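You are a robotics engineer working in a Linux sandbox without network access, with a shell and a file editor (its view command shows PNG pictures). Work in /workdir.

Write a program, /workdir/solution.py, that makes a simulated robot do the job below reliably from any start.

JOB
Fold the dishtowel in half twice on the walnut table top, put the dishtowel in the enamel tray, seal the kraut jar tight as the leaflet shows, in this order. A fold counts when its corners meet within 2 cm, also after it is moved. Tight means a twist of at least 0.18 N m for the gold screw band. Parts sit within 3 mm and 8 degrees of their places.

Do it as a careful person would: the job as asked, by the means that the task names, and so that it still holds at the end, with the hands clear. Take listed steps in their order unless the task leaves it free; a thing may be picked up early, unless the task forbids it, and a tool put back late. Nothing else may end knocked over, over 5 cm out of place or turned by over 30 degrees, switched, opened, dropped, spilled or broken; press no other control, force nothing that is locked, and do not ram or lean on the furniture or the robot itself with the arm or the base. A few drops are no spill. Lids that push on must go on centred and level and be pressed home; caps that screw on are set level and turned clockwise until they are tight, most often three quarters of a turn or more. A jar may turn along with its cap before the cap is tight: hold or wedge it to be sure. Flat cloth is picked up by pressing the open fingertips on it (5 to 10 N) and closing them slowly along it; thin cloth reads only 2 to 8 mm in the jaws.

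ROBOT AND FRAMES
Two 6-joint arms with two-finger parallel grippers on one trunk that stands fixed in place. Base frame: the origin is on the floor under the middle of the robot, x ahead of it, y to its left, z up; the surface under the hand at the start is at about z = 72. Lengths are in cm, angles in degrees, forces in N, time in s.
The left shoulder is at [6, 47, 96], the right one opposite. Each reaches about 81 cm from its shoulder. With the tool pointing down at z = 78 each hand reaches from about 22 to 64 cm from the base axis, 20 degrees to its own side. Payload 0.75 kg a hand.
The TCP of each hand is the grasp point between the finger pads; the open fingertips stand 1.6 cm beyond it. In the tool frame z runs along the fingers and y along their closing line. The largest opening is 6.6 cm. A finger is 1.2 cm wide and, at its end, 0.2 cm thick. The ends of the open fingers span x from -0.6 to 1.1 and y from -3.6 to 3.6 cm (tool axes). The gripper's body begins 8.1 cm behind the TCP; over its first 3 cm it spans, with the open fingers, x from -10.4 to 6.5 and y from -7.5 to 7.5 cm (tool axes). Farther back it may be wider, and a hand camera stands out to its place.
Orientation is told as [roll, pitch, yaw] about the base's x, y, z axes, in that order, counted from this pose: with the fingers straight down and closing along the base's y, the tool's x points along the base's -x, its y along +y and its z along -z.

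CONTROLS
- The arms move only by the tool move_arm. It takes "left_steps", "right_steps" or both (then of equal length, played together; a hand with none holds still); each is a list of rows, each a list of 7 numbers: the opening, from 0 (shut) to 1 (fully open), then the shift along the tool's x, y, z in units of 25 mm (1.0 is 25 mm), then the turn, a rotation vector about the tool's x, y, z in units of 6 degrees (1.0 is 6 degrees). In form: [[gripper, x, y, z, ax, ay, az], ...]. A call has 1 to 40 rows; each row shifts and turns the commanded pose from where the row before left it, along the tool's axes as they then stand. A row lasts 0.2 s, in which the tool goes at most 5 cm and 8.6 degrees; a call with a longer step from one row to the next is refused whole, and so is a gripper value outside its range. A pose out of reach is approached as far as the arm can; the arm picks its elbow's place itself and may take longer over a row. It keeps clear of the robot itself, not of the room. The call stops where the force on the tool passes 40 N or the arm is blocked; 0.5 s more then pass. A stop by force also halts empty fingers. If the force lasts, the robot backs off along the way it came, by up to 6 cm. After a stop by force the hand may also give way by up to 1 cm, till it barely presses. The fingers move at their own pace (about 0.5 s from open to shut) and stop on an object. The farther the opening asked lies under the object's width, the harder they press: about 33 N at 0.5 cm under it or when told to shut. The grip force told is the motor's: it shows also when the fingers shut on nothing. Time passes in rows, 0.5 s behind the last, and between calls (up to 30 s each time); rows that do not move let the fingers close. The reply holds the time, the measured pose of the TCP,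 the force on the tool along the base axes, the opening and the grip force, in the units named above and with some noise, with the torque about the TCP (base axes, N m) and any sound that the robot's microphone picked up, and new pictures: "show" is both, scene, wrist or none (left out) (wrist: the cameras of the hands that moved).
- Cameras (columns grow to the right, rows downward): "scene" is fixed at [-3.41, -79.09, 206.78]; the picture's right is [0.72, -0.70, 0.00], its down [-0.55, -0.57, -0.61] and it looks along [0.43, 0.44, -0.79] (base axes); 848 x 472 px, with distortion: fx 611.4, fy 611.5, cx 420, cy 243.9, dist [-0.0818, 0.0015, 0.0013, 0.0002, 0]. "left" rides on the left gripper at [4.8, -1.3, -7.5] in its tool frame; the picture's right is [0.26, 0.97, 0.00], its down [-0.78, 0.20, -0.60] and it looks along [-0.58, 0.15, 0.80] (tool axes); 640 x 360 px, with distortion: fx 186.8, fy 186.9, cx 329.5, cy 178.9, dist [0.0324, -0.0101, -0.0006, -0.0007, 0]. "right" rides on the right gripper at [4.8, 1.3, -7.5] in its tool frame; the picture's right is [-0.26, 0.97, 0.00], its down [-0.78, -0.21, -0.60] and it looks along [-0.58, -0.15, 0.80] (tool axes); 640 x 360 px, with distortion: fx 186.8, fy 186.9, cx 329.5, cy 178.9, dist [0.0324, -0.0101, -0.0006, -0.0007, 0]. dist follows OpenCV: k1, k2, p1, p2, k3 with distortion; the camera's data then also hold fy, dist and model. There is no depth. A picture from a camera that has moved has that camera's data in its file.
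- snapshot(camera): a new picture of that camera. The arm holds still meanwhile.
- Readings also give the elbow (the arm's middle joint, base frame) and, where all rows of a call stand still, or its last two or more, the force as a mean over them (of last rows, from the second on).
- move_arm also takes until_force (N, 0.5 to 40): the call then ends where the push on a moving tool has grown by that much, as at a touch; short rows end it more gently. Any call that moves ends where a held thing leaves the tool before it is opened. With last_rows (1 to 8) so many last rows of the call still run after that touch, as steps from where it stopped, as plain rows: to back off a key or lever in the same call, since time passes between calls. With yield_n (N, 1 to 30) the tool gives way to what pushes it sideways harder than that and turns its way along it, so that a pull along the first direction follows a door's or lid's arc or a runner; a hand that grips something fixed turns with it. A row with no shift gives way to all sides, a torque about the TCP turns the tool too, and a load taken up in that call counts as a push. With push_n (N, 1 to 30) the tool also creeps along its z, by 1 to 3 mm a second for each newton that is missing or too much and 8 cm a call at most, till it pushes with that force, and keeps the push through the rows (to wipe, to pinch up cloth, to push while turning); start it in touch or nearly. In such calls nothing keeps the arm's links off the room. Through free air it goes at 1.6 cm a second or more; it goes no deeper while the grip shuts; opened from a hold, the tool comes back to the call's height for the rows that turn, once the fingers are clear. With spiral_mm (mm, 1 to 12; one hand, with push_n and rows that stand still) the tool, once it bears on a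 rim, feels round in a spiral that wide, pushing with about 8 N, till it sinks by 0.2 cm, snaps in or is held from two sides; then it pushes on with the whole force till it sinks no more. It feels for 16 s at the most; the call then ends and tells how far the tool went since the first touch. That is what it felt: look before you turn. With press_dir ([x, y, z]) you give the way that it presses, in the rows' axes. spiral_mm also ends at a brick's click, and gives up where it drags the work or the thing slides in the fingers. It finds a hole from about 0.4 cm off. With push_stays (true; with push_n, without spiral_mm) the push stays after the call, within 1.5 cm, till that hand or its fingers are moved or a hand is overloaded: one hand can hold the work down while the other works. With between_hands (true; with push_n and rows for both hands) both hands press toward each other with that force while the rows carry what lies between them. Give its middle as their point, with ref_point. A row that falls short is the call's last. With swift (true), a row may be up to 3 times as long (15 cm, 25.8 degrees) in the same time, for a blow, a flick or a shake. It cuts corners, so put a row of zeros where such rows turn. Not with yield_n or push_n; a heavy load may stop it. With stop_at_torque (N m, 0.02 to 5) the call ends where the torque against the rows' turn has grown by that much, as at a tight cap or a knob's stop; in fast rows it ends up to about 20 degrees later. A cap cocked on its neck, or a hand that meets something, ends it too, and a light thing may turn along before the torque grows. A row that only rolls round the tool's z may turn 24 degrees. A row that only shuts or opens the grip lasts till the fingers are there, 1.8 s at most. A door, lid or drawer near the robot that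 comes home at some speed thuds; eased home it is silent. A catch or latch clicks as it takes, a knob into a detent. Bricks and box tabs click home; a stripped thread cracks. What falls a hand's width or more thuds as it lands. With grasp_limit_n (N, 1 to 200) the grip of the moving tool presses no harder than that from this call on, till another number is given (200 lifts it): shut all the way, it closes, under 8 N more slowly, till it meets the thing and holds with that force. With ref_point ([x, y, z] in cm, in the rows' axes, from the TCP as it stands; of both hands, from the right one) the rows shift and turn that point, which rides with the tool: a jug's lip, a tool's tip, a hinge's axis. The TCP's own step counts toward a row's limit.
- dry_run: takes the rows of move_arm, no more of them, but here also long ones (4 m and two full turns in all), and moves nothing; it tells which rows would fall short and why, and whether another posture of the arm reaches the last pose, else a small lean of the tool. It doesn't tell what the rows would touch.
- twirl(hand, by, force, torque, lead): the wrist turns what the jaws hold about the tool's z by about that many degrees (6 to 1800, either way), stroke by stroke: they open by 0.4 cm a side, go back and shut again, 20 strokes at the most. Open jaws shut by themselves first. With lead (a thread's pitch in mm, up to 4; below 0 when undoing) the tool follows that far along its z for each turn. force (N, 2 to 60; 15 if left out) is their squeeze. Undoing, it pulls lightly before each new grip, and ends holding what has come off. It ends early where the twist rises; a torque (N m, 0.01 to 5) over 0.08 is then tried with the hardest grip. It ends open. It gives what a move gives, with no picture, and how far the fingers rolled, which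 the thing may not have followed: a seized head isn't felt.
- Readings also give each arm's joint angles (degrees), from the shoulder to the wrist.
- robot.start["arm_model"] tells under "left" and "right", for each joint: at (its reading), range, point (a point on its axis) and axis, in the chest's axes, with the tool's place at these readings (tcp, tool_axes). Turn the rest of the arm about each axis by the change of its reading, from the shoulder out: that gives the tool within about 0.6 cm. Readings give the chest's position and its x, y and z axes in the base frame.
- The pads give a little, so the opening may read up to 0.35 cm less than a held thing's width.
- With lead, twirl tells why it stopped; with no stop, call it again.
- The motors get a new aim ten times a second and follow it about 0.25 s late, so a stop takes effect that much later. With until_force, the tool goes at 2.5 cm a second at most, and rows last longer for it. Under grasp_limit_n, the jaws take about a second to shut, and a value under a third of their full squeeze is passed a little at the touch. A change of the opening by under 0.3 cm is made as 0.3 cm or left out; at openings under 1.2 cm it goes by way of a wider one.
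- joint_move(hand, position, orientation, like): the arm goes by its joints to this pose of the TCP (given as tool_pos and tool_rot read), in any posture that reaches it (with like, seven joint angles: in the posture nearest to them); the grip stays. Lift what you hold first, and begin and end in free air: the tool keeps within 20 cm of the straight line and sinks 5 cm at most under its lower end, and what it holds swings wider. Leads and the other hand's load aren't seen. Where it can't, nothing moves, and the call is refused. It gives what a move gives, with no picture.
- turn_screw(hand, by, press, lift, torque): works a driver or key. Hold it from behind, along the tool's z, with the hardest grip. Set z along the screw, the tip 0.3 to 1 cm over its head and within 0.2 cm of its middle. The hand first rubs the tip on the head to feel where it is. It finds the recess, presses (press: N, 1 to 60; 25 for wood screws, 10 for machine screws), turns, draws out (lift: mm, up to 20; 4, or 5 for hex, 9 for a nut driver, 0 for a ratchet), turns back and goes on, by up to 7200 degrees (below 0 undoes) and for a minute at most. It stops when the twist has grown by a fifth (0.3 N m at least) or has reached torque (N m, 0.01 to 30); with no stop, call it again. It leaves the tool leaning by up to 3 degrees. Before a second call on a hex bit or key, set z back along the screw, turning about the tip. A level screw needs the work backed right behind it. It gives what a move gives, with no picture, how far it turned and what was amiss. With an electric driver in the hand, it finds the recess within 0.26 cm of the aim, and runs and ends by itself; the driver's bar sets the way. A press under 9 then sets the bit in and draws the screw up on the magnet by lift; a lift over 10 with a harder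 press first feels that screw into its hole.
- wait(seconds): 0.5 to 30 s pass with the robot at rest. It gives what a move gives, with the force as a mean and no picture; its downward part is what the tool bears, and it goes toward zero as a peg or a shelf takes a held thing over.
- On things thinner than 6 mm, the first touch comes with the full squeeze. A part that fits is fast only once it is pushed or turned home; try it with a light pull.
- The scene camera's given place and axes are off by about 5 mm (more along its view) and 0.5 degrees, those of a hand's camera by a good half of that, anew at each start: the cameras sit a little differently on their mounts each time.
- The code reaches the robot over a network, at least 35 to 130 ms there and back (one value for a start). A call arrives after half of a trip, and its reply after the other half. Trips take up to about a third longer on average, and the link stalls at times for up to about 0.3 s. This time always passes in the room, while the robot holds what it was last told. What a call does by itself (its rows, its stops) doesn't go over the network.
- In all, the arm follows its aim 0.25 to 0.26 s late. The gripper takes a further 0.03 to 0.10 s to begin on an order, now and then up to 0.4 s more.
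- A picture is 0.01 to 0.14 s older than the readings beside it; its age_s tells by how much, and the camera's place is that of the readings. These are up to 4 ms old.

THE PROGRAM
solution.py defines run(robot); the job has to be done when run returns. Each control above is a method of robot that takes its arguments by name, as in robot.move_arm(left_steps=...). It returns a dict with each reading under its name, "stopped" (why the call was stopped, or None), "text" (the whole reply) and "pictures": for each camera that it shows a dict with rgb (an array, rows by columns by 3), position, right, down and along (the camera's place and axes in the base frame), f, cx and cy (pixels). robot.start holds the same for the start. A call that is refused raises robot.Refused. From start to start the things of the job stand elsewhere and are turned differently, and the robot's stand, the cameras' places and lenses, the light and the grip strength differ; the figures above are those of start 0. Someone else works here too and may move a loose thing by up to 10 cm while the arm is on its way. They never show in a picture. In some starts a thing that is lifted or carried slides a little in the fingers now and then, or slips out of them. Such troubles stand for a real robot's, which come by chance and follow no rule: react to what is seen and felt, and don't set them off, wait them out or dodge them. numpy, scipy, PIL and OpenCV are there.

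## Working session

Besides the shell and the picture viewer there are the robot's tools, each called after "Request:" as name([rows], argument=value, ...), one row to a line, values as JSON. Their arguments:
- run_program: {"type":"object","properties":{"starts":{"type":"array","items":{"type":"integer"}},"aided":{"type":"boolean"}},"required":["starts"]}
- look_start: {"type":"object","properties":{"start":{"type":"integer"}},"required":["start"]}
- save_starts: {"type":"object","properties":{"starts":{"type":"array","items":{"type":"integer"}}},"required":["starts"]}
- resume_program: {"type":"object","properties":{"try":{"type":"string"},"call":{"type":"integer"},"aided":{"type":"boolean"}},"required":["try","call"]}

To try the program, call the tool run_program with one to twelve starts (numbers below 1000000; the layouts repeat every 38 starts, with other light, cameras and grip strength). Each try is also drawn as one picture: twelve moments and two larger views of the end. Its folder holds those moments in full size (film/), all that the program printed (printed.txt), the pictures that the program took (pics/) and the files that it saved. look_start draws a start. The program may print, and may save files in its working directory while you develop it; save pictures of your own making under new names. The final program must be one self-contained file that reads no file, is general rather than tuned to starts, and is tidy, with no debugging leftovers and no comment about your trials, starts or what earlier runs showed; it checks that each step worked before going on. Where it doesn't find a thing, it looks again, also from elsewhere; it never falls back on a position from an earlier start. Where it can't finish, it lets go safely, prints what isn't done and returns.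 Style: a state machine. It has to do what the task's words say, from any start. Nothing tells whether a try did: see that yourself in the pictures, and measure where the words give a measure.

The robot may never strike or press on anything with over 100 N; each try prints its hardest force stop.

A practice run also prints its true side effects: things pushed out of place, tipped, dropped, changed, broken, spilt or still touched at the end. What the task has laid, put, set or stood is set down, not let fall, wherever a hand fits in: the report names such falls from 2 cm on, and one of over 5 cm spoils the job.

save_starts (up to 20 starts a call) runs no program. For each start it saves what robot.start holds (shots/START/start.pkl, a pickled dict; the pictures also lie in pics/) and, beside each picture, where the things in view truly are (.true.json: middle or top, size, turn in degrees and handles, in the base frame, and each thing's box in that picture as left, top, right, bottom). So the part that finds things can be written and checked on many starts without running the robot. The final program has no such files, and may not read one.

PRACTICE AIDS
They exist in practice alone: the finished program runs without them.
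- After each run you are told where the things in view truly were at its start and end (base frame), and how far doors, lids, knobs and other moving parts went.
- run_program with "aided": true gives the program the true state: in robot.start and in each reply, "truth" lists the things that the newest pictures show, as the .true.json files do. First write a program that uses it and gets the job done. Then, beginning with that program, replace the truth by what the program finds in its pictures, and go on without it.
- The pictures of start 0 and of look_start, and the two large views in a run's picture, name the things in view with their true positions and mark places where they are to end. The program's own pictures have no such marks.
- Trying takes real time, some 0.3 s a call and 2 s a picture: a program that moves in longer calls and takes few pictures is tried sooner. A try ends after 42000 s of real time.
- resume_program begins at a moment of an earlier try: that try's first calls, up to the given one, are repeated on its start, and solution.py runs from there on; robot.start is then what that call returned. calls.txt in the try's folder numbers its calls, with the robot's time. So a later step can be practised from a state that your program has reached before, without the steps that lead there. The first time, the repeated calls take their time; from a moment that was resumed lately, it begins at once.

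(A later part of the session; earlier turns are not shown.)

```bash
cd /workdir; sed -n 25,36p src/f_hand.py; cat src/c_rig.py src/g_seal.py
```

```text
def bringing(load, target, axes):
    """The tool pose, turned as little as can be from these axes, that has its load at a target."""
    axes = swing(axes @ load.axis, target.axis) @ axes
    return target.foot - axes @ load.foot, axes


class Handler:
    """Moves the hands among the things, and the round things with the left hand."""

    def __init__(self, rig, scene):


# ---------------------------------------------------------------- moving

class Rig:
    """The robot, moved in true poses."""

    def __init__(self, robot):
        self.robot = robot
        self.left, self.right = self.arms = [Arm(name, robot.start) for name in ("left", "right")]
        self.stopped = None

    def call(self, control, **arguments):
        reply = getattr(self.robot, control)(**arguments)
        if "left_tool_pos" in reply:
            for arm in self.arms:
                arm.read(reply)
        return reply

    def look(self, arm):
        return View(self.call("snapshot", camera=arm.name)["pictures"][arm.name], arm)

    def move(self, plans, speed=14.0, free=True, still=0, may_stop=False, **options):
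        """Lead each arm in plans through its list of poses, all in step. Returns the reply.

        A pose may carry two more items: the opening to arrive with, and the force to push with.
        With free set the hands are taken to touch nothing, so that their lag tells of friction.
        """
        tracks = {arm: ([], [], []) for arm in plans}
        for stage in zip(*plans.values()):
            stage = [(way[:2], arm.opening if len(way) < 3 or way[2] is None else way[2], way[3] if len(way) > 3 else 0 * UP)
                     for arm, way in zip(plans, stage)]
            count = int(np.ceil(max(max(norm(pose[0] - arm.goal[0]) / (0.2 * speed), norm(push - arm.push) / 4,
                                        arm.turn_to(pose) / min(6.5, 0.5 * speed + 1), 1)
                                    for arm, (pose, _, push) in zip(plans, stage))))
            for arm, (pose, opening, push) in zip(plans, stage):
                poses, openings, pushes = tracks[arm]
                poses.extend(arm.path(pose, count))
                openings.extend(np.linspace(arm.opening, opening, count + 1)[1:])
                pushes.extend(np.linspace(arm.push, push, count + 1)[1:])
                arm.opening, arm.push = opening, push
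        before = {arm: arm.q for arm in plans}
        rows = {arm: arm.rows(*track) for arm, track in tracks.items()}
        total = max(map(len, rows.values())) + still
        for arm, listed in rows.items():
            listed.extend([[listed[-1][0]] + [0] * 6] * (total - len(listed)))
            if free and still:
                listed.append(arm.resting_row())
        total += bool(free and still)
        show = options.pop("show", None)
        for part in np.array_split(np.arange(total), -(-total // 40)):
            if show and part[-1] == total - 1:
                options["show"] = show
            reply = self.play({arm: [listed[i] for i in part] for arm, listed in rows.items()}, **options)
            if self.stopped:
                break
        if free and not self.stopped:
            for arm in plans:
                arm.learn_friction(before[arm])
        if self.stopped and not may_stop:
            raise Trouble("a move was cut short: " + self.stopped)
        return reply

    def move_and_look(self, plans, **options):
        pictures = self.move(plans, still=1, show="wrist", **options)["pictures"]
        return [View(pictures[arm.name], arm) for arm in plans]

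    def play(self, rows, **options):
        """Play ready-made rows for some arms."""
        reply = self.call("move_arm", **{arm.name + "_steps": listed for arm, listed in rows.items()}, **options)
        self.stopped = reply["stopped"] or next((key for key in reply if "out of reach" in key), None)
        if self.stopped:
            for arm in rows:
                arm.forget_command()
        return reply

    def grip(self, arms, *openings, **options):
        """Take the fingers through these openings while the hands stay as they are."""
        for arm in arms:
            arm.opening = openings[-1]
        return self.play({arm: [[float(opening / JAWS)] + [0] * 6 for opening in openings] for arm in arms}, **options)

    def roll(self, arm, degrees, pace=20, **options):
        return self.play({arm: arm.rolling_rows(degrees, pace)}, **options)

    def settle(self, arms, within=0.05, tries=6):
        """Correct the hands until they are at their goals. Returns the largest error left."""
        for attempt in range(tries + 1):
            errors = [arm.error() for arm in arms]
            off = [arm for arm, error in zip(arms, errors) if error > within]
            if not off or attempt == tries:
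                return max(errors)
            self.move({arm: [arm.goal] for arm in off}, still=1)


CALIBRATION_POSES = [       # of the left hand: x, y, z, heading, tilt, roll
    (33, 16, 98, -25, 15, 0), (38, 15, 91, -40, 15, 10), (46, 16, 89, -50, 5, -10), (48, 20, 90, -10, 5, -14),
    (42, 22, 95, 0, 25, 0), (32, 24, 91, 15, 10, 14), (29, 34, 97, 5, 28, 0), (32, 42, 90, -15, 5, -14),
    (38, 48, 96, -30, 25, 8), (48, 46, 90, -65, 8, 14), (52, 38, 92, -40, 15, -8), (46, 36, 102, -5, 25, 0),
    (44, 32, 90, 35, 5, 0), (38, 28, 100, -20, 5, 0),
]


def survey(rig):
    """Take both hand cameras round the table and return their views."""
    views = []
    for x, y, z, heading, tilt, roll in CALIBRATION_POSES:
        views += rig.move_and_look({arm: [(np.array([x, side * y, z]), tool_axes(side * heading, tilt, side * roll), JAWS)]
                                    for arm, side in ((rig.left, 1), (rig.right, -1))})
    return views


# ---------------------------------------------------------------- sealing the jar

SEATS = {       # what a part goes on, the height over that one's foot where it enters, how far it is led in, where it ends
    "weight": ("jar", 11.5, 2.3, 9.2), "gasket": ("jar", 11.5, 0, 11.2), "lid": ("jar", 11.5, 0, 11.15),
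    "band": ("lid", 0.9, 1.0, -0.75), "bung": ("lid", 2.0, 1.0, 1.0), "chamber": ("bung", 1.9, 1.5, 0.35),
    "bell": ("chamber", 5.1, 2.1, 2.3), "cap": ("chamber", 5.1, 0.6, 4.3),
}
TIGHT = 0.24        # N m, with a margin over what the leaflet asks for


class Sealer:
    """Fits the parts to the jar with the left hand, while the right hand's camera watches from the side."""

    def __init__(self, handler):
        self.handler, self.rig, self.scene, self.arm = handler, handler.rig, handler.scene, handler.arm
        self.stack = ["jar"]                # the jar and what is fitted to it
        self.side_shift = np.zeros(3)       # by how much the two arms disagree at the jar
        self.axes = None                    # of the tool that holds the part over the jar
        self.turned, self.idle_twist = 0, None

    @property
    def part(self):
        return PARTS[len(self.stack) - 1]

    def landmarks(self):
        return [self.scene.bodies[name] for name in self.stack if name not in ("weight", "bell")]

    def occluders(self):
        return self.scene.others() + ([self.handler.held()] if self.handler.load else [])

    def shift_stack(self, shift):
        for name in {*self.stack, *PARTS[len(self.stack) - 1:][:1]} & set(self.scene.bodies):
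            if name in self.stack or self.scene.bodies[name].foot[2] > TABLE + 8:
                self.scene.bodies[name] = self.scene.bodies[name].moved(shift)

    def target(self, height):
        return Body(self.part, self.scene.bodies[SEATS[self.part][0]].at(height))

    def height(self):
        return self.handler.held().foot[2] - self.target(0).foot[2]

    def holding(self, height):
        return bringing(self.handler.load, self.target(height), self.arm.goal[1])

    def upright(self, point, spin):
        """The pose of a vertical tool with its fingertips at a point."""
        return point + UP * FINGER, tool_axes(bearing(point - self.arm.shoulder) + spin)

    def take_post(self, distance):
        right, spot = self.rig.right, self.scene.bodies["jar"].at(13)
        pose = self.handler.viewpoint(right, spot, distance, 76, bearing(spot - right.shoulder) + 25)
        if norm(pose[0] - right.goal[0]) > 2:
            self.handler.travel(right, pose, JAWS)

    def look_down(self):
        """Two views from opposite sides, in which the camera's own errors cancel."""
        jar, load = self.scene.bodies["jar"], self.handler.load
        top = max(body.at(body.height)[2] for body in self.scene.others() if norm((body.foot - jar.foot)[:2]) < 3)
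        pose = self.upright(at_height(jar.foot, top + 3.4 + (load.foot[2] - FINGER if load else 0)), 60)
        views = [self.handler.travel(self.arm, pose, None if load else JAWS, look=True)]
        self.rig.roll(self.arm, 180)
        views.append(self.rig.look(self.arm))
        self.rig.roll(self.arm, -180)
        for view in views * bool(load):
            view.mask(load.carried(view.tool).hull())
        return views

    def locate(self):
        """Find out exactly where the jar and what is on it stand. Returns the views."""
        for _ in range(3):
            before, views = self.scene.bodies["jar"], self.look_down()
            for span in (3.2, 0.6, 0.15):
                shift, merit = best_shift(self.landmarks(), views, self.scene.others(), span)
                self.shift_stack(shift)
            jar = self.scene.bodies["jar"]
            log('locate', jar.foot - before.foot, round(merit, 2), describe(jar)) #DEV
            if merit < 0.3:
                try:
                    before = self.handler.inspect("jar")
                finally:
                    found, self.scene.bodies["jar"] = self.scene.bodies.get("jar", jar), jar
                    self.shift_stack(at_height(found.foot - jar.foot, 0))
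            elif norm(jar.foot - before.foot) < 1.0:
                for body in self.landmarks()[-2:]:
                    lean = 3 if body.name == "chamber" else 0.1
                    self.scene.bodies[body.name] = body.fitted(views, self.scene.others(), (0.2, 0.2, 0.03, lean, lean, 0.1), (2, 2, 1.5))
                return views
        raise Trouble("the jar does not keep its place")

    def side_view(self):
        """The right hand's view, made to agree with the left hand on where the jar is."""
        self.take_post(25)
        side = self.rig.look(self.rig.right)
        side.eye = side.eye + self.side_shift
        side.mask_finger(self.arm.pose, self.arm.width, np.sign((side.eye - self.arm.pose[0]) @ self.arm.pose[1][:, 1]))
        for span in (0.6, 0.12):
            shift, merit = best_shift(self.landmarks(), [side], self.occluders(), span, side.axes)
            side.eye, self.side_shift = side.eye - shift, self.side_shift - shift
        log('side', self.side_shift, round(merit, 2)) #DEV
        return side

    def fetch(self):
        handler, name = self.handler, self.part
        self.take_post(36)
        for _ in range(3):
            body = self.scene.bodies.get(name)
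            on_jar = body and body.foot[2] > TABLE + 8
            body = body if on_jar else handler.inspect(name)
            log('inspected', describe(body)) #DEV
            limit = {"weight": 0, "band": 0, "gasket": 40, "chamber": 60}.get(name, 60 if body.lean > 30 else 20)
            heading = bearing(self.target(0).foot - self.arm.shoulder) + (155 if name == "band" else 40)
            for load, pose in handler.grasps(body, limit, self.stack if on_jar else ("peg",) * (name == "gasket")):
                if over := handler.best_pose(load, self.target(SEATS[name][1]), heading, self.stack):
                    self.axes = over[1]
                    handler.pick(load, pose)
                    handler.lift()
                    return self.bring()
            handler.relay(body, self.scene.bodies["jar"].foot)
        raise Trouble(f"the {name} cannot be taken as it lies")

    def bring(self):
        self.handler.travel(self.arm, bringing(self.handler.load, self.target(SEATS[self.part][1] + 1.6), self.axes))

    def back_off(self):
        lift = np.clip(SEATS[self.part][1] + 1.6 - self.height(), 0.5, 4)
        self.rig.move({self.arm: [raised(self.arm.pose, lift)]}, speed=4, free=False)

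    def lose(self):
        """Give up the part, which has slipped out. Returns whether it may have dropped onto the jar."""
        over = norm((self.handler.held().foot - self.target(0).foot)[:2]) < 1.5
        self.handler.set_aside()
        if over:
            self.scene.bodies[self.part] = self.target(SEATS[self.part][3])
        return over

    def line_up(self, afresh):
        """Hold the part just over its place, having made sure that the jar is still there."""
        rig, arm, handler, entry = self.rig, self.arm, self.handler, SEATS[self.part][1]
        for _ in range(2):
            if afresh:
                self.locate()
                self.bring()
            self.take_post(25)
            above = rig.move_and_look({arm: [self.holding(entry + 0.8)]}, speed=4)[0]
            shift, merit = best_shift(self.landmarks(), [above], self.occluders(), 1.2)
            before, side = self.side_shift, self.side_view()
            log('still there', shift, round(merit, 2), self.side_shift - before) #DEV
            keep(self, [above, side], self.scene.bodies[SEATS[self.part][0]]) #DEV
            if afresh or (norm(shift) < 0.45 and merit > 0.15 and norm(self.side_shift - before) < 0.3):
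                break
            afresh = True
        handler.measure_load([above, side])
        rig.move({arm: [self.holding(entry + 0.25)]}, speed=3, still=1)
        rig.settle([arm], 0.05, 4)

    def insert(self):
        """Lower the part onto its place and stir it about until it sinks in."""
        rig, arm, handler = self.rig, self.arm, self.handler
        _, entry, depth, _ = SEATS[self.part]
        st = lambda tag: log(tag, handler.held().foot - self.target(entry).foot, arm.force, true_offset(self.part)) #DEV
        st('over') #DEV
        pose = self.holding(entry - min(depth, 0.25))
        rig.move({arm: [pose, (*pose, None, -UP * 1.5 * bool(depth))]}, speed=2, free=False, still=2)
        st('down') #DEV
        if not depth:
            return
        for k, radius in enumerate(np.linspace(0.25, 0.7, 7)):
            if self.height() < entry - 0.2:
                break
            foot = handler.held().foot
            rig.play({arm: arm.stirring_rows(foot, 0.7 * at_height(self.target(0).foot - foot, 0), radius, 137 * k)})
            st(f'stir {radius:.2f}') #DEV
        if self.height() < entry - 0.2:
            pose = at_height(arm.pose[0], self.holding(entry - depth)[0][2]), arm.goal[1]
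            rig.move({arm: [pose, (*pose, None, -UP * (1.5 if self.part in ("weight", "bell") else 4))]}, speed=2, free=False, still=2)
            st('sunk') #DEV
        if self.height() > entry - max(0.3, depth - 0.45):
            raise Trouble(f"the {self.part} does not go in")

    def let_go(self):
        """Release the part, which is then taken to lie in its place."""
        off = at_height(self.handler.held().foot - self.target(0).foot, 0)
        self.rig.move({self.arm: [(self.arm.pose[0], self.arm.goal[1])]}, speed=2, free=False, still=1)
        self.handler.release(self.part, 0.6 if self.part == "weight" else 1.2)
        if self.part == "band":
            self.shift_stack(off)
        self.scene.bodies[self.part] = self.target(SEATS[self.part][3])
        log('let go', true_offset(self.part)) #DEV

    def twist(self, degrees, pace, push):
        """Turn the band while pressing the jar to the table. Returns the twist beyond that of running free."""
        rig, arm = self.rig, self.arm
        rig.move({arm: [(arm.pose[0] - 0.2 * UP, arm.goal[1], None, -UP * push)]}, speed=2, free=False, still=1, may_stop=True)
        before, height = arm.q[5], arm.pose[0][2]
        rig.roll(arm, degrees, pace, stop_at_torque=TIGHT + 0.1)
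        self.turned += abs(arm.q[5] - before)
        if self.idle_twist is None:
            self.idle_twist = np.clip(arm.torque[2], 0.05, 0.2)
        log('twist', degrees, push, round(arm.q[5]), round(arm.pose[0][2] - height, 2), round(self.height(), 2), arm.torque, arm.force, TAP.T['gold screw band']['yaw'], TAP.T['kraut jar']['yaw'], true_offset('band')) #DEV
        if self.height() < -1.55 or arm.width < 5:
            raise Trouble("the fingers have slid on the band")
        return TIGHT if rig.stopped and "torque" in rig.stopped else arm.torque[2] - self.idle_twist

    def screw(self):
        """One stroke of screwing the band on. Returns whether it is tight."""
        rig, arm, handler = self.rig, self.arm, self.handler
        if not handler.load:
            band = self.scene.bodies["band"]
            self.scene.bodies["band"] = band = band.moved(UP * max(0.6 - self.turned / 850, 0))
            rig.roll(arm, min(arm.q[5] - 155, -1))
            handler.pick(nominal_load("band", 0), self.upright(band.at(0.5), 155))
            self.shift_stack(at_height(handler.held().foot - self.target(0).foot, 0))
        tight = False
        while arm.q[5] > -140 and not tight:
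            if self.twist(min(arm.q[5] + 160, 60 if self.turned > 300 else 110), 15, 6) > 0.09 or self.turned > 620:
                for push in (12, 15, 18):
                    if tight := arm.q[5] > -150 and self.twist(15, 4, push) >= TIGHT:
                        break
        self.let_go()
        return tight and self.turned > 240

    def centre(self):
        """Squeeze the part together with the neck, which is just as wide, so that it drops into place."""
        rig, arm, jar = self.rig, self.arm, self.scene.bodies["jar"]
        rig.move({arm: [(*self.upright(jar.at(14.5), 60), JAWS)]}, still=1)
        for spin in (60, 0, -60):
            rig.move({arm: [self.upright(jar.at(10.4), spin)]}, speed=10, still=1)
            rig.grip([arm], 0, 0, grasp_limit_n=14)
            rig.grip([arm], JAWS)
        rig.move({arm: [raised(arm.goal, 4)]}, speed=10)
        log('centred', true_offset(self.part)) #DEV

    def press_home(self, body, most):
        """Push a part in with the fingertips on its top. Returns whether it was heard to snap."""
        rig, arm = self.rig, self.arm
        pose, heard = self.upright(body.at(body.height), 60), False
        rig.move({arm: [(*raised(pose, 3), 1.0 * (body.name != "chamber")), raised(pose, 1.2)]}, speed=8, still=1)
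        rig.settle([arm], 0.08, 3)
        for push in range(2, most + 1, 4):
            reply = rig.move({arm: [(*pose, None, -UP * push)]}, speed=3, free=False, still=2, may_stop=True)
            log('push', push, arm.pose[0] - pose[0], arm.force, true_offset(self.part)) #DEV
            if (heard := "heard" in reply) or rig.stopped or arm.force[2] > 34:
                break
        rig.move({arm: [(arm.pose[0], pose[1]), raised(pose, 3)]}, speed=6, free=False)
        return heard

    def examine(self):
        """The part as it is seen to lie on the jar, and how far that is from its place."""
        views = self.locate() + [self.side_view()]
        keep(self, views[1:], self.scene.bodies[SEATS[self.part][0]]) #DEV
        others, place = self.scene.others(), self.target(SEATS[self.part][3])
        body = place.aligned(views[:2], others, 1.0).aligned(views, others, 0.6, np.eye(3)[:, [2, 0, 1]])
        body = body.fitted(views, others, (0.2, 0.2, 0.2, 3, 3, 3))
        log('examined', body.middle - place.middle, describe(body), true_offset(self.part)) #DEV
        return body, body.middle - place.middle

    def finish(self):
        """Check that the part is in its place, and help it there if it is not."""
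        name, home = self.part, self.part != "cap"
        for _ in range(3):
            body, off = self.examine()
            if name != "weight" and body.merit < 0.25:
                del self.scene.bodies[name]
                raise Trouble(f"the {name} is not on the jar")
            placed = name == "weight" or (norm(off[:2]) < (0.4 if name == "bell" else 0.25) and abs(off[2]) < 0.35 and body.lean < 7)
            if placed and home:
                if name != "weight":
                    self.scene.bodies[name] = body if name == "chamber" else Body(name, at_height(body.foot, body.foot[2] - off[2]))
                return self.stack.append(name)
            self.scene.bodies[name] = body
            if name in ("gasket", "lid"):
                self.centre()
            elif name in ("bung", "chamber", "cap") and norm(off[:2]) < 0.5 and body.lean < 15:
                home = self.press_home(body, 26 if name == "cap" else 6) or home or self.arm.force[2] > 30
            else:
                break
        raise Trouble(f"the {name} does not sit right")
```

```bash
cd /workdir; cat src/h_towel.py
```

```text
# ---------------------------------------------------------------- the towel

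LENGTH, WIDTH = 40.2, 29.8      # of the open towel
BREADTH = 14.5                  # of the strip that the first fold makes
PINCH = 5.0                     # from the ends of the first crease to the hands that hold it
DEPTH = 2.4                     # how far a finger reaches under an edge
INSET = 5.5                     # from the corners to where the strip's end is held
HEM = WIDTH / 2 - 4             # from the open towel's middle line to where it is pulled by
SCOOP = 2.6                     # how far a finger reaches under the second crease
TRAIL = 33.5                    # from the hand that drags the strip to its other end
SLIDE_ROLL, LAND_ROLL, SCOOP_ROLL = 46, 35, 42
ROUND_THE_CORNER = ((12.1, 2.2, 5), (11.7, 2, 30), (11.1, 1.8, 55), (10.3, 1.8, 75), (9.3, 1.8, 87))
LONGER, HIGH, OVER, BACK, SKEW_COST = 0.5, 6, 3.0, 0.8, 0.6


def level(v):
    return np.asarray(v, float) * (1, 1, 0)


def above(point, height):
    return at_height(point, TABLE + height)


def tip_way(point, heading, roll=0.0, tilt=0.0, opening=0.0):
    """The pose, and the opening, at which the lower fingertip is at a point."""
    axes = tool_axes(heading, 0, roll) @ turn(-Y * tilt)
    tip = axes @ (0, -np.sign(roll) * opening / 2, FINGER) - UP * max(0.6 * axes[2, 0], -1.1 * axes[2, 0])
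    return point - tip, axes, opening


def eased(arm, way):
    """A pose turned about its fingertips as little as brings it within reach."""
    tip = way[0] + FINGER * way[1][:, 2]
    for lean in range(0, 31, 3):
        axes = turn(np.cross(unit(level(tip - arm.shoulder)), UP) * lean) @ way[1]
        if arm.stretch(tip - FINGER * axes[:, 2], axes) > 3.2:
            break
    return tip - FINGER * axes[:, 2], axes, *way[2:]


def pressing(way, force):
    return *way, -UP * force


def edge_points(views, start, end, reach, height):
    """Points of the towel's outline near a stretch that has the towel on its left."""
    steps = np.arange(-reach - 0.6, reach + 0.6, 0.1)
    points = np.linspace(above(start, height), above(end, height), 30)[:, None] + steps[:, None] * unit(np.cross(end - start, UP))
    towel, seen = from_above(views, points, "towel")
    signs = (2 * towel - 1) * (seen > 0.02)
    last = np.clip(np.cumsum(signs, 1).argmax(1), 5, len(steps) - 7)
    around = np.take_along_axis(signs, last[:, None] + np.arange(-5, 7), 1)
    return level(points[np.arange(len(points)), last][(around[:, :6].mean(1) > 0.4) & (around[:, 6:].mean(1) < -0.4)])


def towel_edge(views, start, end, reach=3.0, height=0.2):
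    """Point and direction of the straight line that most of those points lie on."""
    points = edge_points(views, start, end, reach, height)
    if len(points) < 7:
        raise Trouble("an edge of the towel is not where it should be")
    a, b = points[np.array(np.triu_indices(len(points), 3))]
    misses = np.abs(np.sum((points - a[:, None]) * unit(np.cross(b - a, UP))[:, None], -1))
    points = points[misses[np.minimum(misses, 0.4).sum(1).argmin()] < 0.4]
    along = np.linalg.svd(points - points.mean(0))[2][0]
    return points.mean(0), unit(along) * np.sign(along @ (end - start))


def crossing(first, second):
    return first[0] + first[1] * np.cross(second[0] - first[0], second[1])[2] / np.cross(first[1], second[1])[2]


class Patch:
    """A rectangle on the table. Its length runs along its heading; the towel's open edge is on its left."""

    def __init__(self, middle, heading, length, breadth):
        self.middle, self.heading, self.length, self.breadth = level(middle), heading, length, breadth
        self.along, self.across = toward(heading), toward(heading + 90)

    def at(self, along, across=0.0):
        return self.middle + along * self.along + across * self.across

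    def corners(self):
        return [self.at(a * self.length / 2, b * self.breadth / 2) for a, b in ((-1, -1), (1, -1), (1, 1), (-1, 1))]

    def points(self):
        spread = grid((-0.5, -0.5), (0.51, 0.51), 1 / 12, 0).reshape(-1, 3) * (self.length, self.breadth, 0)
        return above(self.middle, 0.7) + spread @ turn(UP * self.heading).T

    def sides(self):
        corners = self.corners()
        return [(0.92 * a + 0.08 * b, 0.08 * a + 0.92 * b) for a, b in zip(corners, np.roll(corners, -1, 0))]

    def fitted(self, views, heights):
        """The rectangle nearest to the towel's outline, whose sides lie at these heights."""
        edges = [towel_edge(views, *side, 3, height) for side, height in zip(self.sides(), heights)]
        a, b, c, d = (crossing(edges[k - 1], edges[k]) for k in range(4))
        along = unit(b - a + c - d)
        return Patch((a + b + c + d) / 4, bearing(along), norm(b - a + c - d) / 2, np.cross(along, d - a + c - b)[2] / 2)

    def placed(self, views):
        """The same rectangle, shifted and turned onto the towel's outline."""
        patch, sides = self, [edge_points(views, *side, 3, 0.2) for side in self.sides()]
        points, side = np.vstack(sides), np.repeat(range(4), [len(side) for side in sides])
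        lengthwise, sign = side % 2 == 0, np.array([-1, 1, 1, -1])[side]
        for scale in (3, 2, 1, 0.6, 0.4, 0.4):
            along, across = (points - patch.middle) @ patch.along, (points - patch.middle) @ patch.across
            misses = np.where(lengthwise, across - sign * self.breadth / 2, along - sign * self.length / 2)
            rows = np.c_[~lengthwise, lengthwise, lengthwise * np.radians(along)]
            weighted = rows.T / (1 + (misses / scale) ** 2)
            change = np.linalg.solve(weighted @ rows + 0.01 * np.eye(3), weighted @ misses)
            patch = Patch(patch.at(*change[:2]), patch.heading + change[2], self.length, self.breadth)
        if np.bincount(side[np.abs(misses) < 0.8], minlength=4).min() < 5:
            raise Trouble("the towel is not where it was")
        return patch


class Folder:
    """Folds the towel twice and lays it in the tray.

    Both hands pinch up the towel's middle line and lay the doubled sheet down as a strip. The right
    hand slides a finger round to the strip's end and turns that end over onto the other. It then
    takes the packet by the second crease and draws it over the tray's rim.
    """

    def __init__(self, handler):
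        self.handler, self.rig, self.scene = handler, handler.rig, handler.scene
        self.left, self.right = self.rig.arms
        self.patch = None                           # the towel, strip or packet, as it lies
        self.near = self.strip = self.laid = None   # where the towel, the strip and the packet are to lie
        self.tipped = {}                            # the tilts of the hands on the first crease
        self.inset = INSET

    def clearance(self, patch, overhang=1.5):
        """How far a patch is from the nearest thing, or from hanging over the table's edge."""
        points = patch.points()
        self.scene.forget_hand()
        return min(self.scene.gaps(points).min(), points[:, 0].min() - self.scene.near_edge + overhang)

    def fits(self, arm, way):
        return arm.stretch(*way[:2]) > 3 and self.scene.room(way[:2], way[2]) >= 0 and arm.reaches(*way[:2])

    def rolled_way(self, point, heading, roll, opening=0.0):
        """As tip_way for the right hand, with as much of the roll as its reach and the tray allow."""
        ways = [tip_way(point, heading, roll * share, 0, opening) for share in np.linspace(1, 0.05, 20)]
        body = hand_points(round(opening, 1))[0]
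        body = body[body[:, 2] < -1]
        for way in ways:
            if self.right.stretch(*way[:2]) > 3.3 and self.scene.boxes["tray"].distance(body @ way[1].T + way[0]).min() > 0.4:
                return way
        return eased(self.right, ways[-1])

    def least_tilt(self, arm, point, heading, opening):
        """How far a hand has to be tipped, for reach and room, with both fingertips at a point; or None."""
        for tilt in (*range(0, 44, 3), -4, -8):
            way = tip_way(above(point, 0.3), heading, 0, tilt, opening)
            if arm.stretch(*way[:2]) > 3.6 and self.fits(arm, way):
                return tilt
        return None

    def look_down(self, arm, spot, distance=24, steep=10, heading=None):
        return self.handler.look_at(arm, above(spot, 0), distance, steep, bearing(spot - arm.shoulder) if heading is None else heading)

    def find(self, views):
        middle, axes, contrast = find_rectangle(views, "towel", (WIDTH, LENGTH), TABLE, ((14, -50), (82, 45)))
        if contrast < 0.5:
            raise Trouble("the towel is not to be seen lying open")
        self.patch = Patch(middle, bearing(axes[:, 1]), LENGTH, WIDTH).placed(views).placed(views)

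    # Planning the folds

    def holds(self, patch, offset=0.0):
        """For each hand its point on a line along the patch, and its heading."""
        return {arm: (patch.at(side * (LENGTH / 2 - PINCH), offset), patch.heading - 90 - 90 * side)
                for arm, side in ((self.left, 1), (self.right, -1))}

    def tilts(self, patch, offset=0.0, opening=6.0):
        """How each hand has to be tipped to stand on a line along the patch; or None."""
        self.scene.forget_hand()
        tilts = {arm: self.least_tilt(arm, *hold, opening) for arm, hold in self.holds(patch, offset).items()}
        return None if None in tilts.values() else tilts

    def pinch_place(self):
        """Where the towel is best pulled to, for both hands to stand upright on its middle line; or None."""
        start, options = self.patch, []
        for back, aside in itertools.product(range(0, 15, 2), range(-6, 7, 2)):
            goal, way = (Patch(start.middle + share * np.array([-back, aside, 0]), start.heading, LENGTH, WIDTH) for share in (1, 0.5))
            if abs(aside) <= back and (not back or (self.clearance(goal, 3) > 0.3 and self.clearance(way, 3) > 0)):
                if (tilts := self.tilts(goal)) and (not back or (self.tilts(start, HEM, 3) and self.tilts(goal, HEM, 3))):
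                    options.append((max(map(abs, tilts.values())) + 3 * bool(back) + 0.2 * (back + abs(aside)), goal))
                    if options[0][0] == 0:
                        break
        return min(options, key=lambda option: option[0], default=(0, None))[1]

    def landing_roll(self, end, heading):
        """How far the right hand can roll over where it lays one end of the strip on the other."""
        ways = {roll: tip_way(above(end - DEPTH * toward(heading), 1.0), heading - 90, -roll) for roll in range(LAND_ROLL, 0, -3)}
        return next((roll for roll, way in ways.items() if self.right.stretch(*way[:2]) > 3.5), -20)

    def second_place(self, strip):
        """Cost and place for the strip's left end during the second fold: near the right hand, off the tray."""
        options = []
        for drag in range(2, 26, 2):
            end = strip.at(LENGTH / 2 - drag)
            gap = self.scene.boxes["tray"].distance(Patch(end - 20 * strip.along, strip.heading, 1, BREADTH).points()).min()
            if gap < 1:
                break
            options.append((LAND_ROLL - self.landing_roll(end, strip.heading) + 6 * (gap < 6) + 0.1 * drag, end))
        return min(options, key=lambda option: option[0], default=(99, None))

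    def strip_place(self, towel):
        """Where the first fold is best laid; or None."""
        options = []
        for x, y, heading in itertools.product(np.arange(31, 50, 1.5), np.arange(-7, 7.1, 1), (82, 90, 98)):
            strip = Patch((x, towel.middle[1] + y, 0), heading, LENGTH + 1.4, BREADTH + 1)
            if (gap := self.clearance(strip)) > 0.4:
                cost = 8 * max(2.5 - gap, 0) + 0.4 * abs(x - 35.5) + 0.5 * abs(y) + 0.2 * abs(heading - 90)
                options.append((cost + self.second_place(strip)[0], Patch(strip.middle, heading, LENGTH, BREADTH)))
        for _, strip in sorted(options, key=lambda option: option[0]):
            ends = [tip_way(above(strip.at(1.8 - LENGTH / 2, BREADTH / 2 - inset), 0.4), strip.heading - 90, 33, 0, opening)
                    for inset, opening in ((INSET, 0), (INSET, JAWS), (BREADTH - 5, JAWS))]
            if all(self.fits(self.right, way) for way in ends):
                return strip
        return None

    def plan(self):
        """Choose the places for the first fold. Returns whether there is room for it."""
        self.near = self.pinch_place()
        self.strip = self.near and self.strip_place(self.near)
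        if self.strip: log('plan', (self.near.middle - self.patch.middle)[:2], list(self.tilts(self.near).values()), self.strip.middle[:2], self.strip.heading, round(self.clearance(self.strip), 1), round(self.second_place(self.strip)[0])) #DEV
        return bool(self.strip)

    # The first fold

    def draw_near(self):
        """Pull the towel by its near edge to where it is to be pinched."""
        if norm(self.near.middle - self.patch.middle) < 1:
            return
        first, last = ({arm: [eased(arm, tip_way(above(point, height), heading, 0, self.tilts(patch, HEM, 3)[arm], 3)) for height in (7, 0.3)]
                        for arm, (point, heading) in self.holds(patch, HEM).items()} for patch in (self.patch, self.near))
        for arm in self.rig.arms:
            self.handler.travel(arm, first[arm][0][:2], 3)
        self.rig.move({arm: [first[arm][1], pressing(first[arm][1], 6), pressing(last[arm][1], 6), last[arm][1], last[arm][0]]
                       for arm in self.rig.arms}, speed=6, free=False)
        self.patch = self.near

    def pinch(self):
        """Pinch up the towel's middle line near both its ends."""
        rig, self.tipped = self.rig, self.tilts(self.patch)

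        def way(arm, height, opening=6.0):
            point, heading = self.holds(self.patch, 0.2)[arm]
            return eased(arm, tip_way(above(point, height), heading, 0, self.tipped[arm], opening))

        self.patch = self.patch.placed([self.handler.travel(arm, way(arm, 14)[:2], 6.0, look=True) for arm in rig.arms])
        self.tipped = self.tilts(self.patch) or self.tipped
        note(self, 'flat') #DEV
        rig.move({arm: [way(arm, 6), way(arm, 3)] for arm in rig.arms}, still=1)
        rig.settle(rig.arms, 0.2, 2)
        empty = rig.arms
        for force in (13, 18, 22):
            rig.move({arm: [way(arm, 0.2), pressing(way(arm, 0.2), force)] for arm in empty}, speed=5, free=False, still=1, may_stop=True)
            rig.grip(empty, 4.5, 3, 1.5, 0, 0, grasp_limit_n=200)
            if rig.stopped:
                rig.grip(empty, 0, 0)
            rig.move({arm: [way(arm, 0.2, 0), way(arm, 1.4, 0)] for arm in empty}, speed=6, free=False, still=1, may_stop=True)
            empty = [arm for arm in rig.arms if arm.width < 0.1]
            if not empty:
                return
            rig.grip(empty, 6.0, 6.0)
        raise Trouble("the towel does not come up in the fingers")

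    def crease_ways(self, middle, heading, height, roll=0.0):
        """For both hands the pose that holds the first crease over a line."""
        line = Patch(middle, heading, 0, 0)
        return {arm: eased(arm, tip_way(above(point + 0.35 * unit(point - line.middle), height), facing,
                                        roll * np.sign(arm.shoulder[1]), self.tipped[arm]))
                for arm, (point, facing) in self.holds(line).items()}

    def move_both(self, stages, **options):
        self.rig.move({arm: [stage[arm] for stage in stages] for arm in self.rig.arms}, free=False, **options)
        if min(arm.width for arm in self.rig.arms) < 0.1:
            raise Trouble("the towel has slipped out")

    def lay_strip(self):
        """Lift the pinched line till the sheet hangs doubled, and lay the sheet down away from the robot."""
        start, strip, hang = self.patch, self.strip, WIDTH / 2 - 2
        way, turning = strip.at(0, BREADTH / 2 + 3.6) - start.middle, strip.heading - start.heading
        self.move_both([self.crease_ways(start.middle, start.heading, height) for height in (4, hang / 2, hang + 2)], speed=9)
        self.move_both([self.crease_ways(start.middle + way * share, start.heading + turning * share, hang + height, -10 * share)
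                        for share, height in ((0.2, 4), (0.7, 4), (1, 2))], speed=10, still=3)
        self.move_both([self.crease_ways(strip.at(0, BREADTH / 2 - inset), strip.heading, height, roll) for inset, height, roll
                        in ((-3.6, hang + 1.2, -10), (-0.6, hang - 1.8, -10), (3.4, hang - 4.5, 0), (11.3, 3, 0), (13.3, 0.8, 0))], speed=8)
        self.patch = strip
        note(self, 'laid') #DEV

    # The second fold

    def under_way(self, inset, depth, swung, opening=JAWS, height=0.4):
        """The right hand with a finger under the strip, this far from its open edge and from its right end."""
        point = self.patch.at(depth - LENGTH / 2, BREADTH / 2 - inset)
        return self.rolled_way(above(point, height), self.patch.heading - swung, SLIDE_ROLL, opening)

    def corner_inset(self, view):
        """How far the strip's corner is to the side of the lower fingertip."""
        tip, offsets = view.tool[0] + view.tool[1] @ (0, -view.width / 2, FINGER), grid((-6, 0), (6, 10), 0.1, 0)
        towel, seen = from_above([view], above(tip, 1.5) + offsets @ turn(UP * self.patch.heading).T, "towel")
        cloth = offsets[ndimage.binary_opening((towel > 0.5) & (seen > 0.02), iterations=3)]
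        if len(cloth) < 400:
            raise Trouble("the strip's end is not at the fingers")
        log('corner', cloth[np.argmax(cloth @ (-0.8, 1, 0))][:2]) #DEV
        return cloth[np.argmax(cloth @ (-0.8, 1, 0)), 1]

    def get_under(self):
        """Open the right hand on the first crease so that one finger stays under it."""
        self.rig.move({self.right: [self.under_way(13.3, PINCH - 0.35, 0, 0)]}, speed=8, free=False)
        self.rig.move({self.right: [self.under_way(13.3, PINCH - 0.35, 0)]}, speed=6, free=False, still=2, may_stop=True)
        log('roll', round(angle(self.right.goal[1][:, 2], -UP))) #DEV

    def get_under_again(self):
        self.handler.travel(self.right, self.under_way(17, PINCH, 0, height=3)[:2], JAWS)
        self.rig.move({self.right: [self.under_way(inset, PINCH, 0, height=0.3) for inset in (17, 13)]}, speed=4, free=False, may_stop=True)

    def take_end(self):
        """Work the finger that is under the crease round to the strip's end, and grip there."""
        rig, left, right, inset = self.rig, self.left, self.right, INSET
        rig.move({right: [self.under_way(*ROUND_THE_CORNER[0])]}, speed=5, free=False)
        rig.move({right: [self.under_way(*step) for step in ROUND_THE_CORNER[1:]]}, speed=7, free=False)
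        rig.move({right: [self.under_way(inset + 1, 1.8, 90), self.under_way(inset, DEPTH, 90)]}, speed=5, free=False)
        while (seen := self.corner_inset(rig.look(right))) > 5.4 and inset > 1.5:
            inset -= seen - 4.5
            rig.move({right: [self.under_way(inset, DEPTH, 90)]}, speed=4, free=False, still=1)
        self.inset = seen - 0.25
        note(self, 'slid') #DEV
        rig.move({right: [self.under_way(inset, DEPTH, 90, JAWS * share) for share in (0.66, 0.33, 0)]},
                 speed=3, free=False, still=3, may_stop=True)
        if rig.stopped:
            rig.grip([right], 0, 0)
        if right.width < 0.15:
            raise Trouble("the strip's end is not in the fingers")
        rig.grip([left], 1.5, 3)
        rig.move({left: [raised(left.goal, 1.5), eased(left, raised(left.goal, 4)), eased(left, (*raised(left.goal, 8), JAWS))]}, speed=10)
        note(self, 'gripped') #DEV

    def left_end(self, end):
        """The corner at the strip's left end, as the left hand's camera finds it near a point."""
        along, across = self.patch.along, self.patch.across
        corner = end + across * BREADTH / 2
        for distance, steep in ((22, 30), (28, 15)):
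            views = [self.look_down(self.left, end - 2 * along + 3 * across, distance, steep, -70)]
            with contextlib.suppress(Trouble):
                return crossing(towel_edge(views, corner - 1.5 * along, corner - 13 * along, 4),
                                towel_edge(views, corner - 12 * across, corner - 1.5 * across, 5))
        raise Trouble("the strip's left end is not to be seen")

    def turn_over(self):
        """Drag the strip toward the right hand, then lay the held end on the other."""
        rig, arm, strip = self.rig, self.right, self.patch
        start, end = level(arm.goal[0] + FINGER * arm.goal[1][:, 2]), self.second_place(strip)[1]
        far = start + strip.along * ((end - start) @ strip.along - TRAIL)
        rig.move({arm: [tip_way(above(point, height), strip.heading - 90, roll) for point, height, roll
                        in ((start + 2 * strip.along, 6, 30), ((start + far) / 2 + 2 * strip.along, 12, 28), (far, 15, 25))]},
                 speed=10, free=False)
        corner = self.left_end(end)
        note(self, 'dragged'); true_left(self, corner, strip.heading) #DEV
        self.handler.park(self.left)
        target = corner - (0.65 - LONGER + DEPTH) * strip.along - (self.inset + 0.4) * strip.across
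        heading = bearing(target - far)
        along, flap = toward(heading), LENGTH / 2 - DEPTH - 1
        log('landing', target, heading, self.landing_roll(target + DEPTH * along, heading)) #DEV

        def way(share):
            point = above(target - along * flap * (1 - share), 1.0 + (flap - 0.6) * (1 - share ** 1.2) ** (1 / 1.2))
            return self.rolled_way(point, heading - 90, -min(LAND_ROLL, 75 * share))

        rig.move({arm: [tip_way(above(target - along * (flap + 7), flap + 0.8), heading - 90, 15)] + [way(share) for share in (0, 0.15, 0.3, 0.45)]},
                 speed=9, free=False)
        rig.move({arm: [way(share) for share in (0.6, 0.75, 0.87, 0.95, 1)]}, speed=7, free=False, still=1)
        note(self, 'landed', rig.look(arm)) #DEV
        if arm.width < 0.1:
            raise Trouble("the strip's end has slipped out")
        rig.move({arm: [self.rolled_way(above(target + along * out, height), heading - 90, -LAND_ROLL * share, opening)
                        for out, height, share, opening in ((0, 1, 1, 1.2), (0, 1, 1, 2.5), (DEPTH + 0.7, 1.2, 1, 2.5), (DEPTH + 1, 7, 0.5, JAWS))]},
                 speed=5, free=False)
        self.patch = Patch(corner - 10 * along - toward(heading + 90) * BREADTH / 2, heading, LENGTH / 2, BREADTH)

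    def find_packet(self, floor=0.0):
        """Measure the packet, near where it should be."""
        packet, views = self.patch, []
        for distance, spin in ((22, 0), (28, 45)):
            views.append(self.look_down(self.right, packet.at(-3, 2), distance, 10, bearing(packet.middle - self.right.shoulder) + spin))
            note(self, 'packet') #DEV
            if spin:
                middle, axes, _ = find_rectangle(views, "towel", (LENGTH / 2, BREADTH), TABLE + 0.6, (packet.middle - 30, packet.middle + 30))
                packet = Patch(middle, packet.heading + wrap(bearing(axes[:, 0]) - packet.heading, 180), LENGTH / 2, BREADTH)
            with contextlib.suppress(Trouble):
                self.patch = packet.fitted(views, np.add((1, 0.3, 0.3, 1.2), floor))
                note(self, 'fitted') #DEV
                return self.patch
        raise Trouble("the folded towel is not to be seen")

    # Into the tray

    def scoop_way(self, packet, depth, height=0.3, opening=6.0):
        """The right hand with a finger this far under the second crease."""
        return self.rolled_way(above(packet.at(depth - packet.length / 2), height), packet.heading - 90, SCOOP_ROLL, opening)

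    def shove_tilt(self, packet):
        return self.least_tilt(self.right, packet.at(-2), packet.heading - 90, 5.0)

    def tray_way(self, along, height, roll, opening=0.0, skew=0.0):
        """The right hand on the line of the packet's place in the tray, counted from where it lays the crease."""
        point = self.laid.at(SCOOP - self.laid.length / 2 + along)
        return self.rolled_way(above(point, height), self.laid.heading + skew - 90, roll, opening)

    def plan_entry(self):
        """A place beside the tray from which the packet can be drawn in, and its place in the tray."""
        tray, packet, options = self.scene.boxes["tray"], self.patch, []
        side, trail = bearing(tray.axes[:, 1] * np.sign(tray.axes[1, 1])), packet.length / 2 - SCOOP
        self.scene.forget_hand()
        for (swung, aside), skew in itertools.product(((0, 0), (0, 1.5), (0, 3), (70, 0), (80, 0), (90, 0)), (0, 10, 20, 30, 40)):
            laid = Patch(tray.middle + aside * toward(side + 90), side + swung, packet.length, BREADTH)
            heading = laid.heading + skew * np.sign(90 - laid.heading)
            for away in range(26, 38):
                stage = Patch(laid.at(away - trail) + trail * toward(heading), heading, packet.length, packet.breadth)
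                start = tip_way(above(stage.at(-2.8 - stage.length / 2), 0.3), heading - 90, SCOOP_ROLL - 6, 0, 6.0)
                if (gap := self.clearance(stage, 2)) > 0.5 and self.scene.room(start[:2], 6.0) >= 0:
                    cost = norm(stage.middle - packet.middle) + 0.2 * abs(heading - packet.heading) + SKEW_COST * skew
                    options.append((cost + 3 * max(3 - gap, 0) + (aside - 1.5) ** 2 / 2, stage, laid))
                    break
        for _, stage, laid in sorted(options, key=lambda option: option[0]):
            if self.fits(self.right, self.scoop_way(stage, SCOOP)) and self.shove_tilt(stage) in range(-8, 30):
                return stage, laid
        raise Trouble("there is no room for the packet beside the tray")

    def shove(self, goal):
        """Press on the packet and slide it to another place."""
        rig, arm, packet = self.rig, self.right, self.patch
        tilt = max(self.shove_tilt(patch) or 0 for patch in (packet, goal))
        first, last = ([eased(arm, tip_way(above(patch.at(-2), height), patch.heading - 90, 0, tilt, 5.0)) for height in (7, 0.5)]
                       for patch in (packet, goal))
        log('shove', (goal.middle - packet.middle)[:2].round(), round(goal.heading - packet.heading), tilt) #DEV
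        self.handler.travel(arm, first[0][:2], 5.0)
        rig.move({arm: [first[1], pressing(first[1], 7), pressing(last[1], 7), last[1], last[0]]}, speed=6, free=False)
        self.patch = goal

    def bring_beside_tray(self):
        stage, self.laid = self.plan_entry()
        for _ in range(3):
            if norm(stage.middle - self.patch.middle) + 0.2 * abs(stage.heading - self.patch.heading) < 2:
                break
            self.shove(stage)
            self.find_packet()

    def scoop(self):
        rig, arm, packet = self.rig, self.right, self.patch
        self.handler.travel(arm, self.scoop_way(packet, -1.8, 3)[:2], 6.0)
        rig.move({arm: [self.scoop_way(packet, -1.8)]}, speed=4, still=1)
        rig.settle([arm], 0.1, 3)
        rig.move({arm: [self.scoop_way(packet, SCOOP)]}, speed=4, free=False, still=1, may_stop=True)
        rig.move({arm: [self.scoop_way(packet, SCOOP, 0.4, opening) for opening in (4.8, 3.6, 2.4, 1.2, 0)]},
                 speed=2, free=False, still=3, may_stop=True)
        if rig.stopped:
            rig.grip([arm], 0, 0)
        note(self, 'taken', rig.look(arm)) #DEV
        if arm.width < 0.2:
            raise Trouble("the packet is not in the fingers")

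    def drag_in(self):
        """Draw the packet by its crease over the tray's rim until its corners are down, and let go."""
        rig, arm, packet, laid = self.rig, self.right, self.patch, self.laid
        away, skew = (packet.at(-packet.length / 2) - laid.at(-laid.length / 2)) @ laid.along, packet.heading - laid.heading
        log('tray', round(laid.heading), round(away), round(skew), round(angle(arm.goal[1][:, 2], -UP))) #DEV
        rig.move({arm: [self.scoop_way(packet, SCOOP, 3, 0)]
                  + [self.tray_way(along, HIGH, 35, 0, skew * np.exp((along - away) / 10)) for along in np.linspace(away - 2, 8.4, 4)]},
                 speed=6, free=False)
        note(self, 'hanging') #DEV
        rig.move({arm: [self.tray_way(*step) for step in ((0, 4.5, 30), (-OVER, 4.2, 25))]}, speed=6, free=False)
        note(self, 'over') #DEV
        rig.move({arm: [self.tray_way(*step) for step in ((-BACK - 0.7, 3, 18), (-BACK, 1.8, 12))]}, speed=5, free=False, still=1)
        self.patch = laid
        rig.move({arm: [self.tray_way(*step) for step in
                        ((-BACK, 1.8, 12, 1.5), (-BACK, 1.8, 12, 3.5), (-BACK - 1.3, 3.5, 25, 3.5), (-BACK - 3, 5, 25, 3.5), (-BACK - 3, 9, 10, JAWS))]},
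                 speed=6, free=False)

    def in_tray(self):
        tray = self.scene.boxes["tray"]
        return bool(np.all(np.abs((self.patch.points() - tray.middle) @ tray.axes)[:, :2] < tray.half[:2] + 1.5))
```

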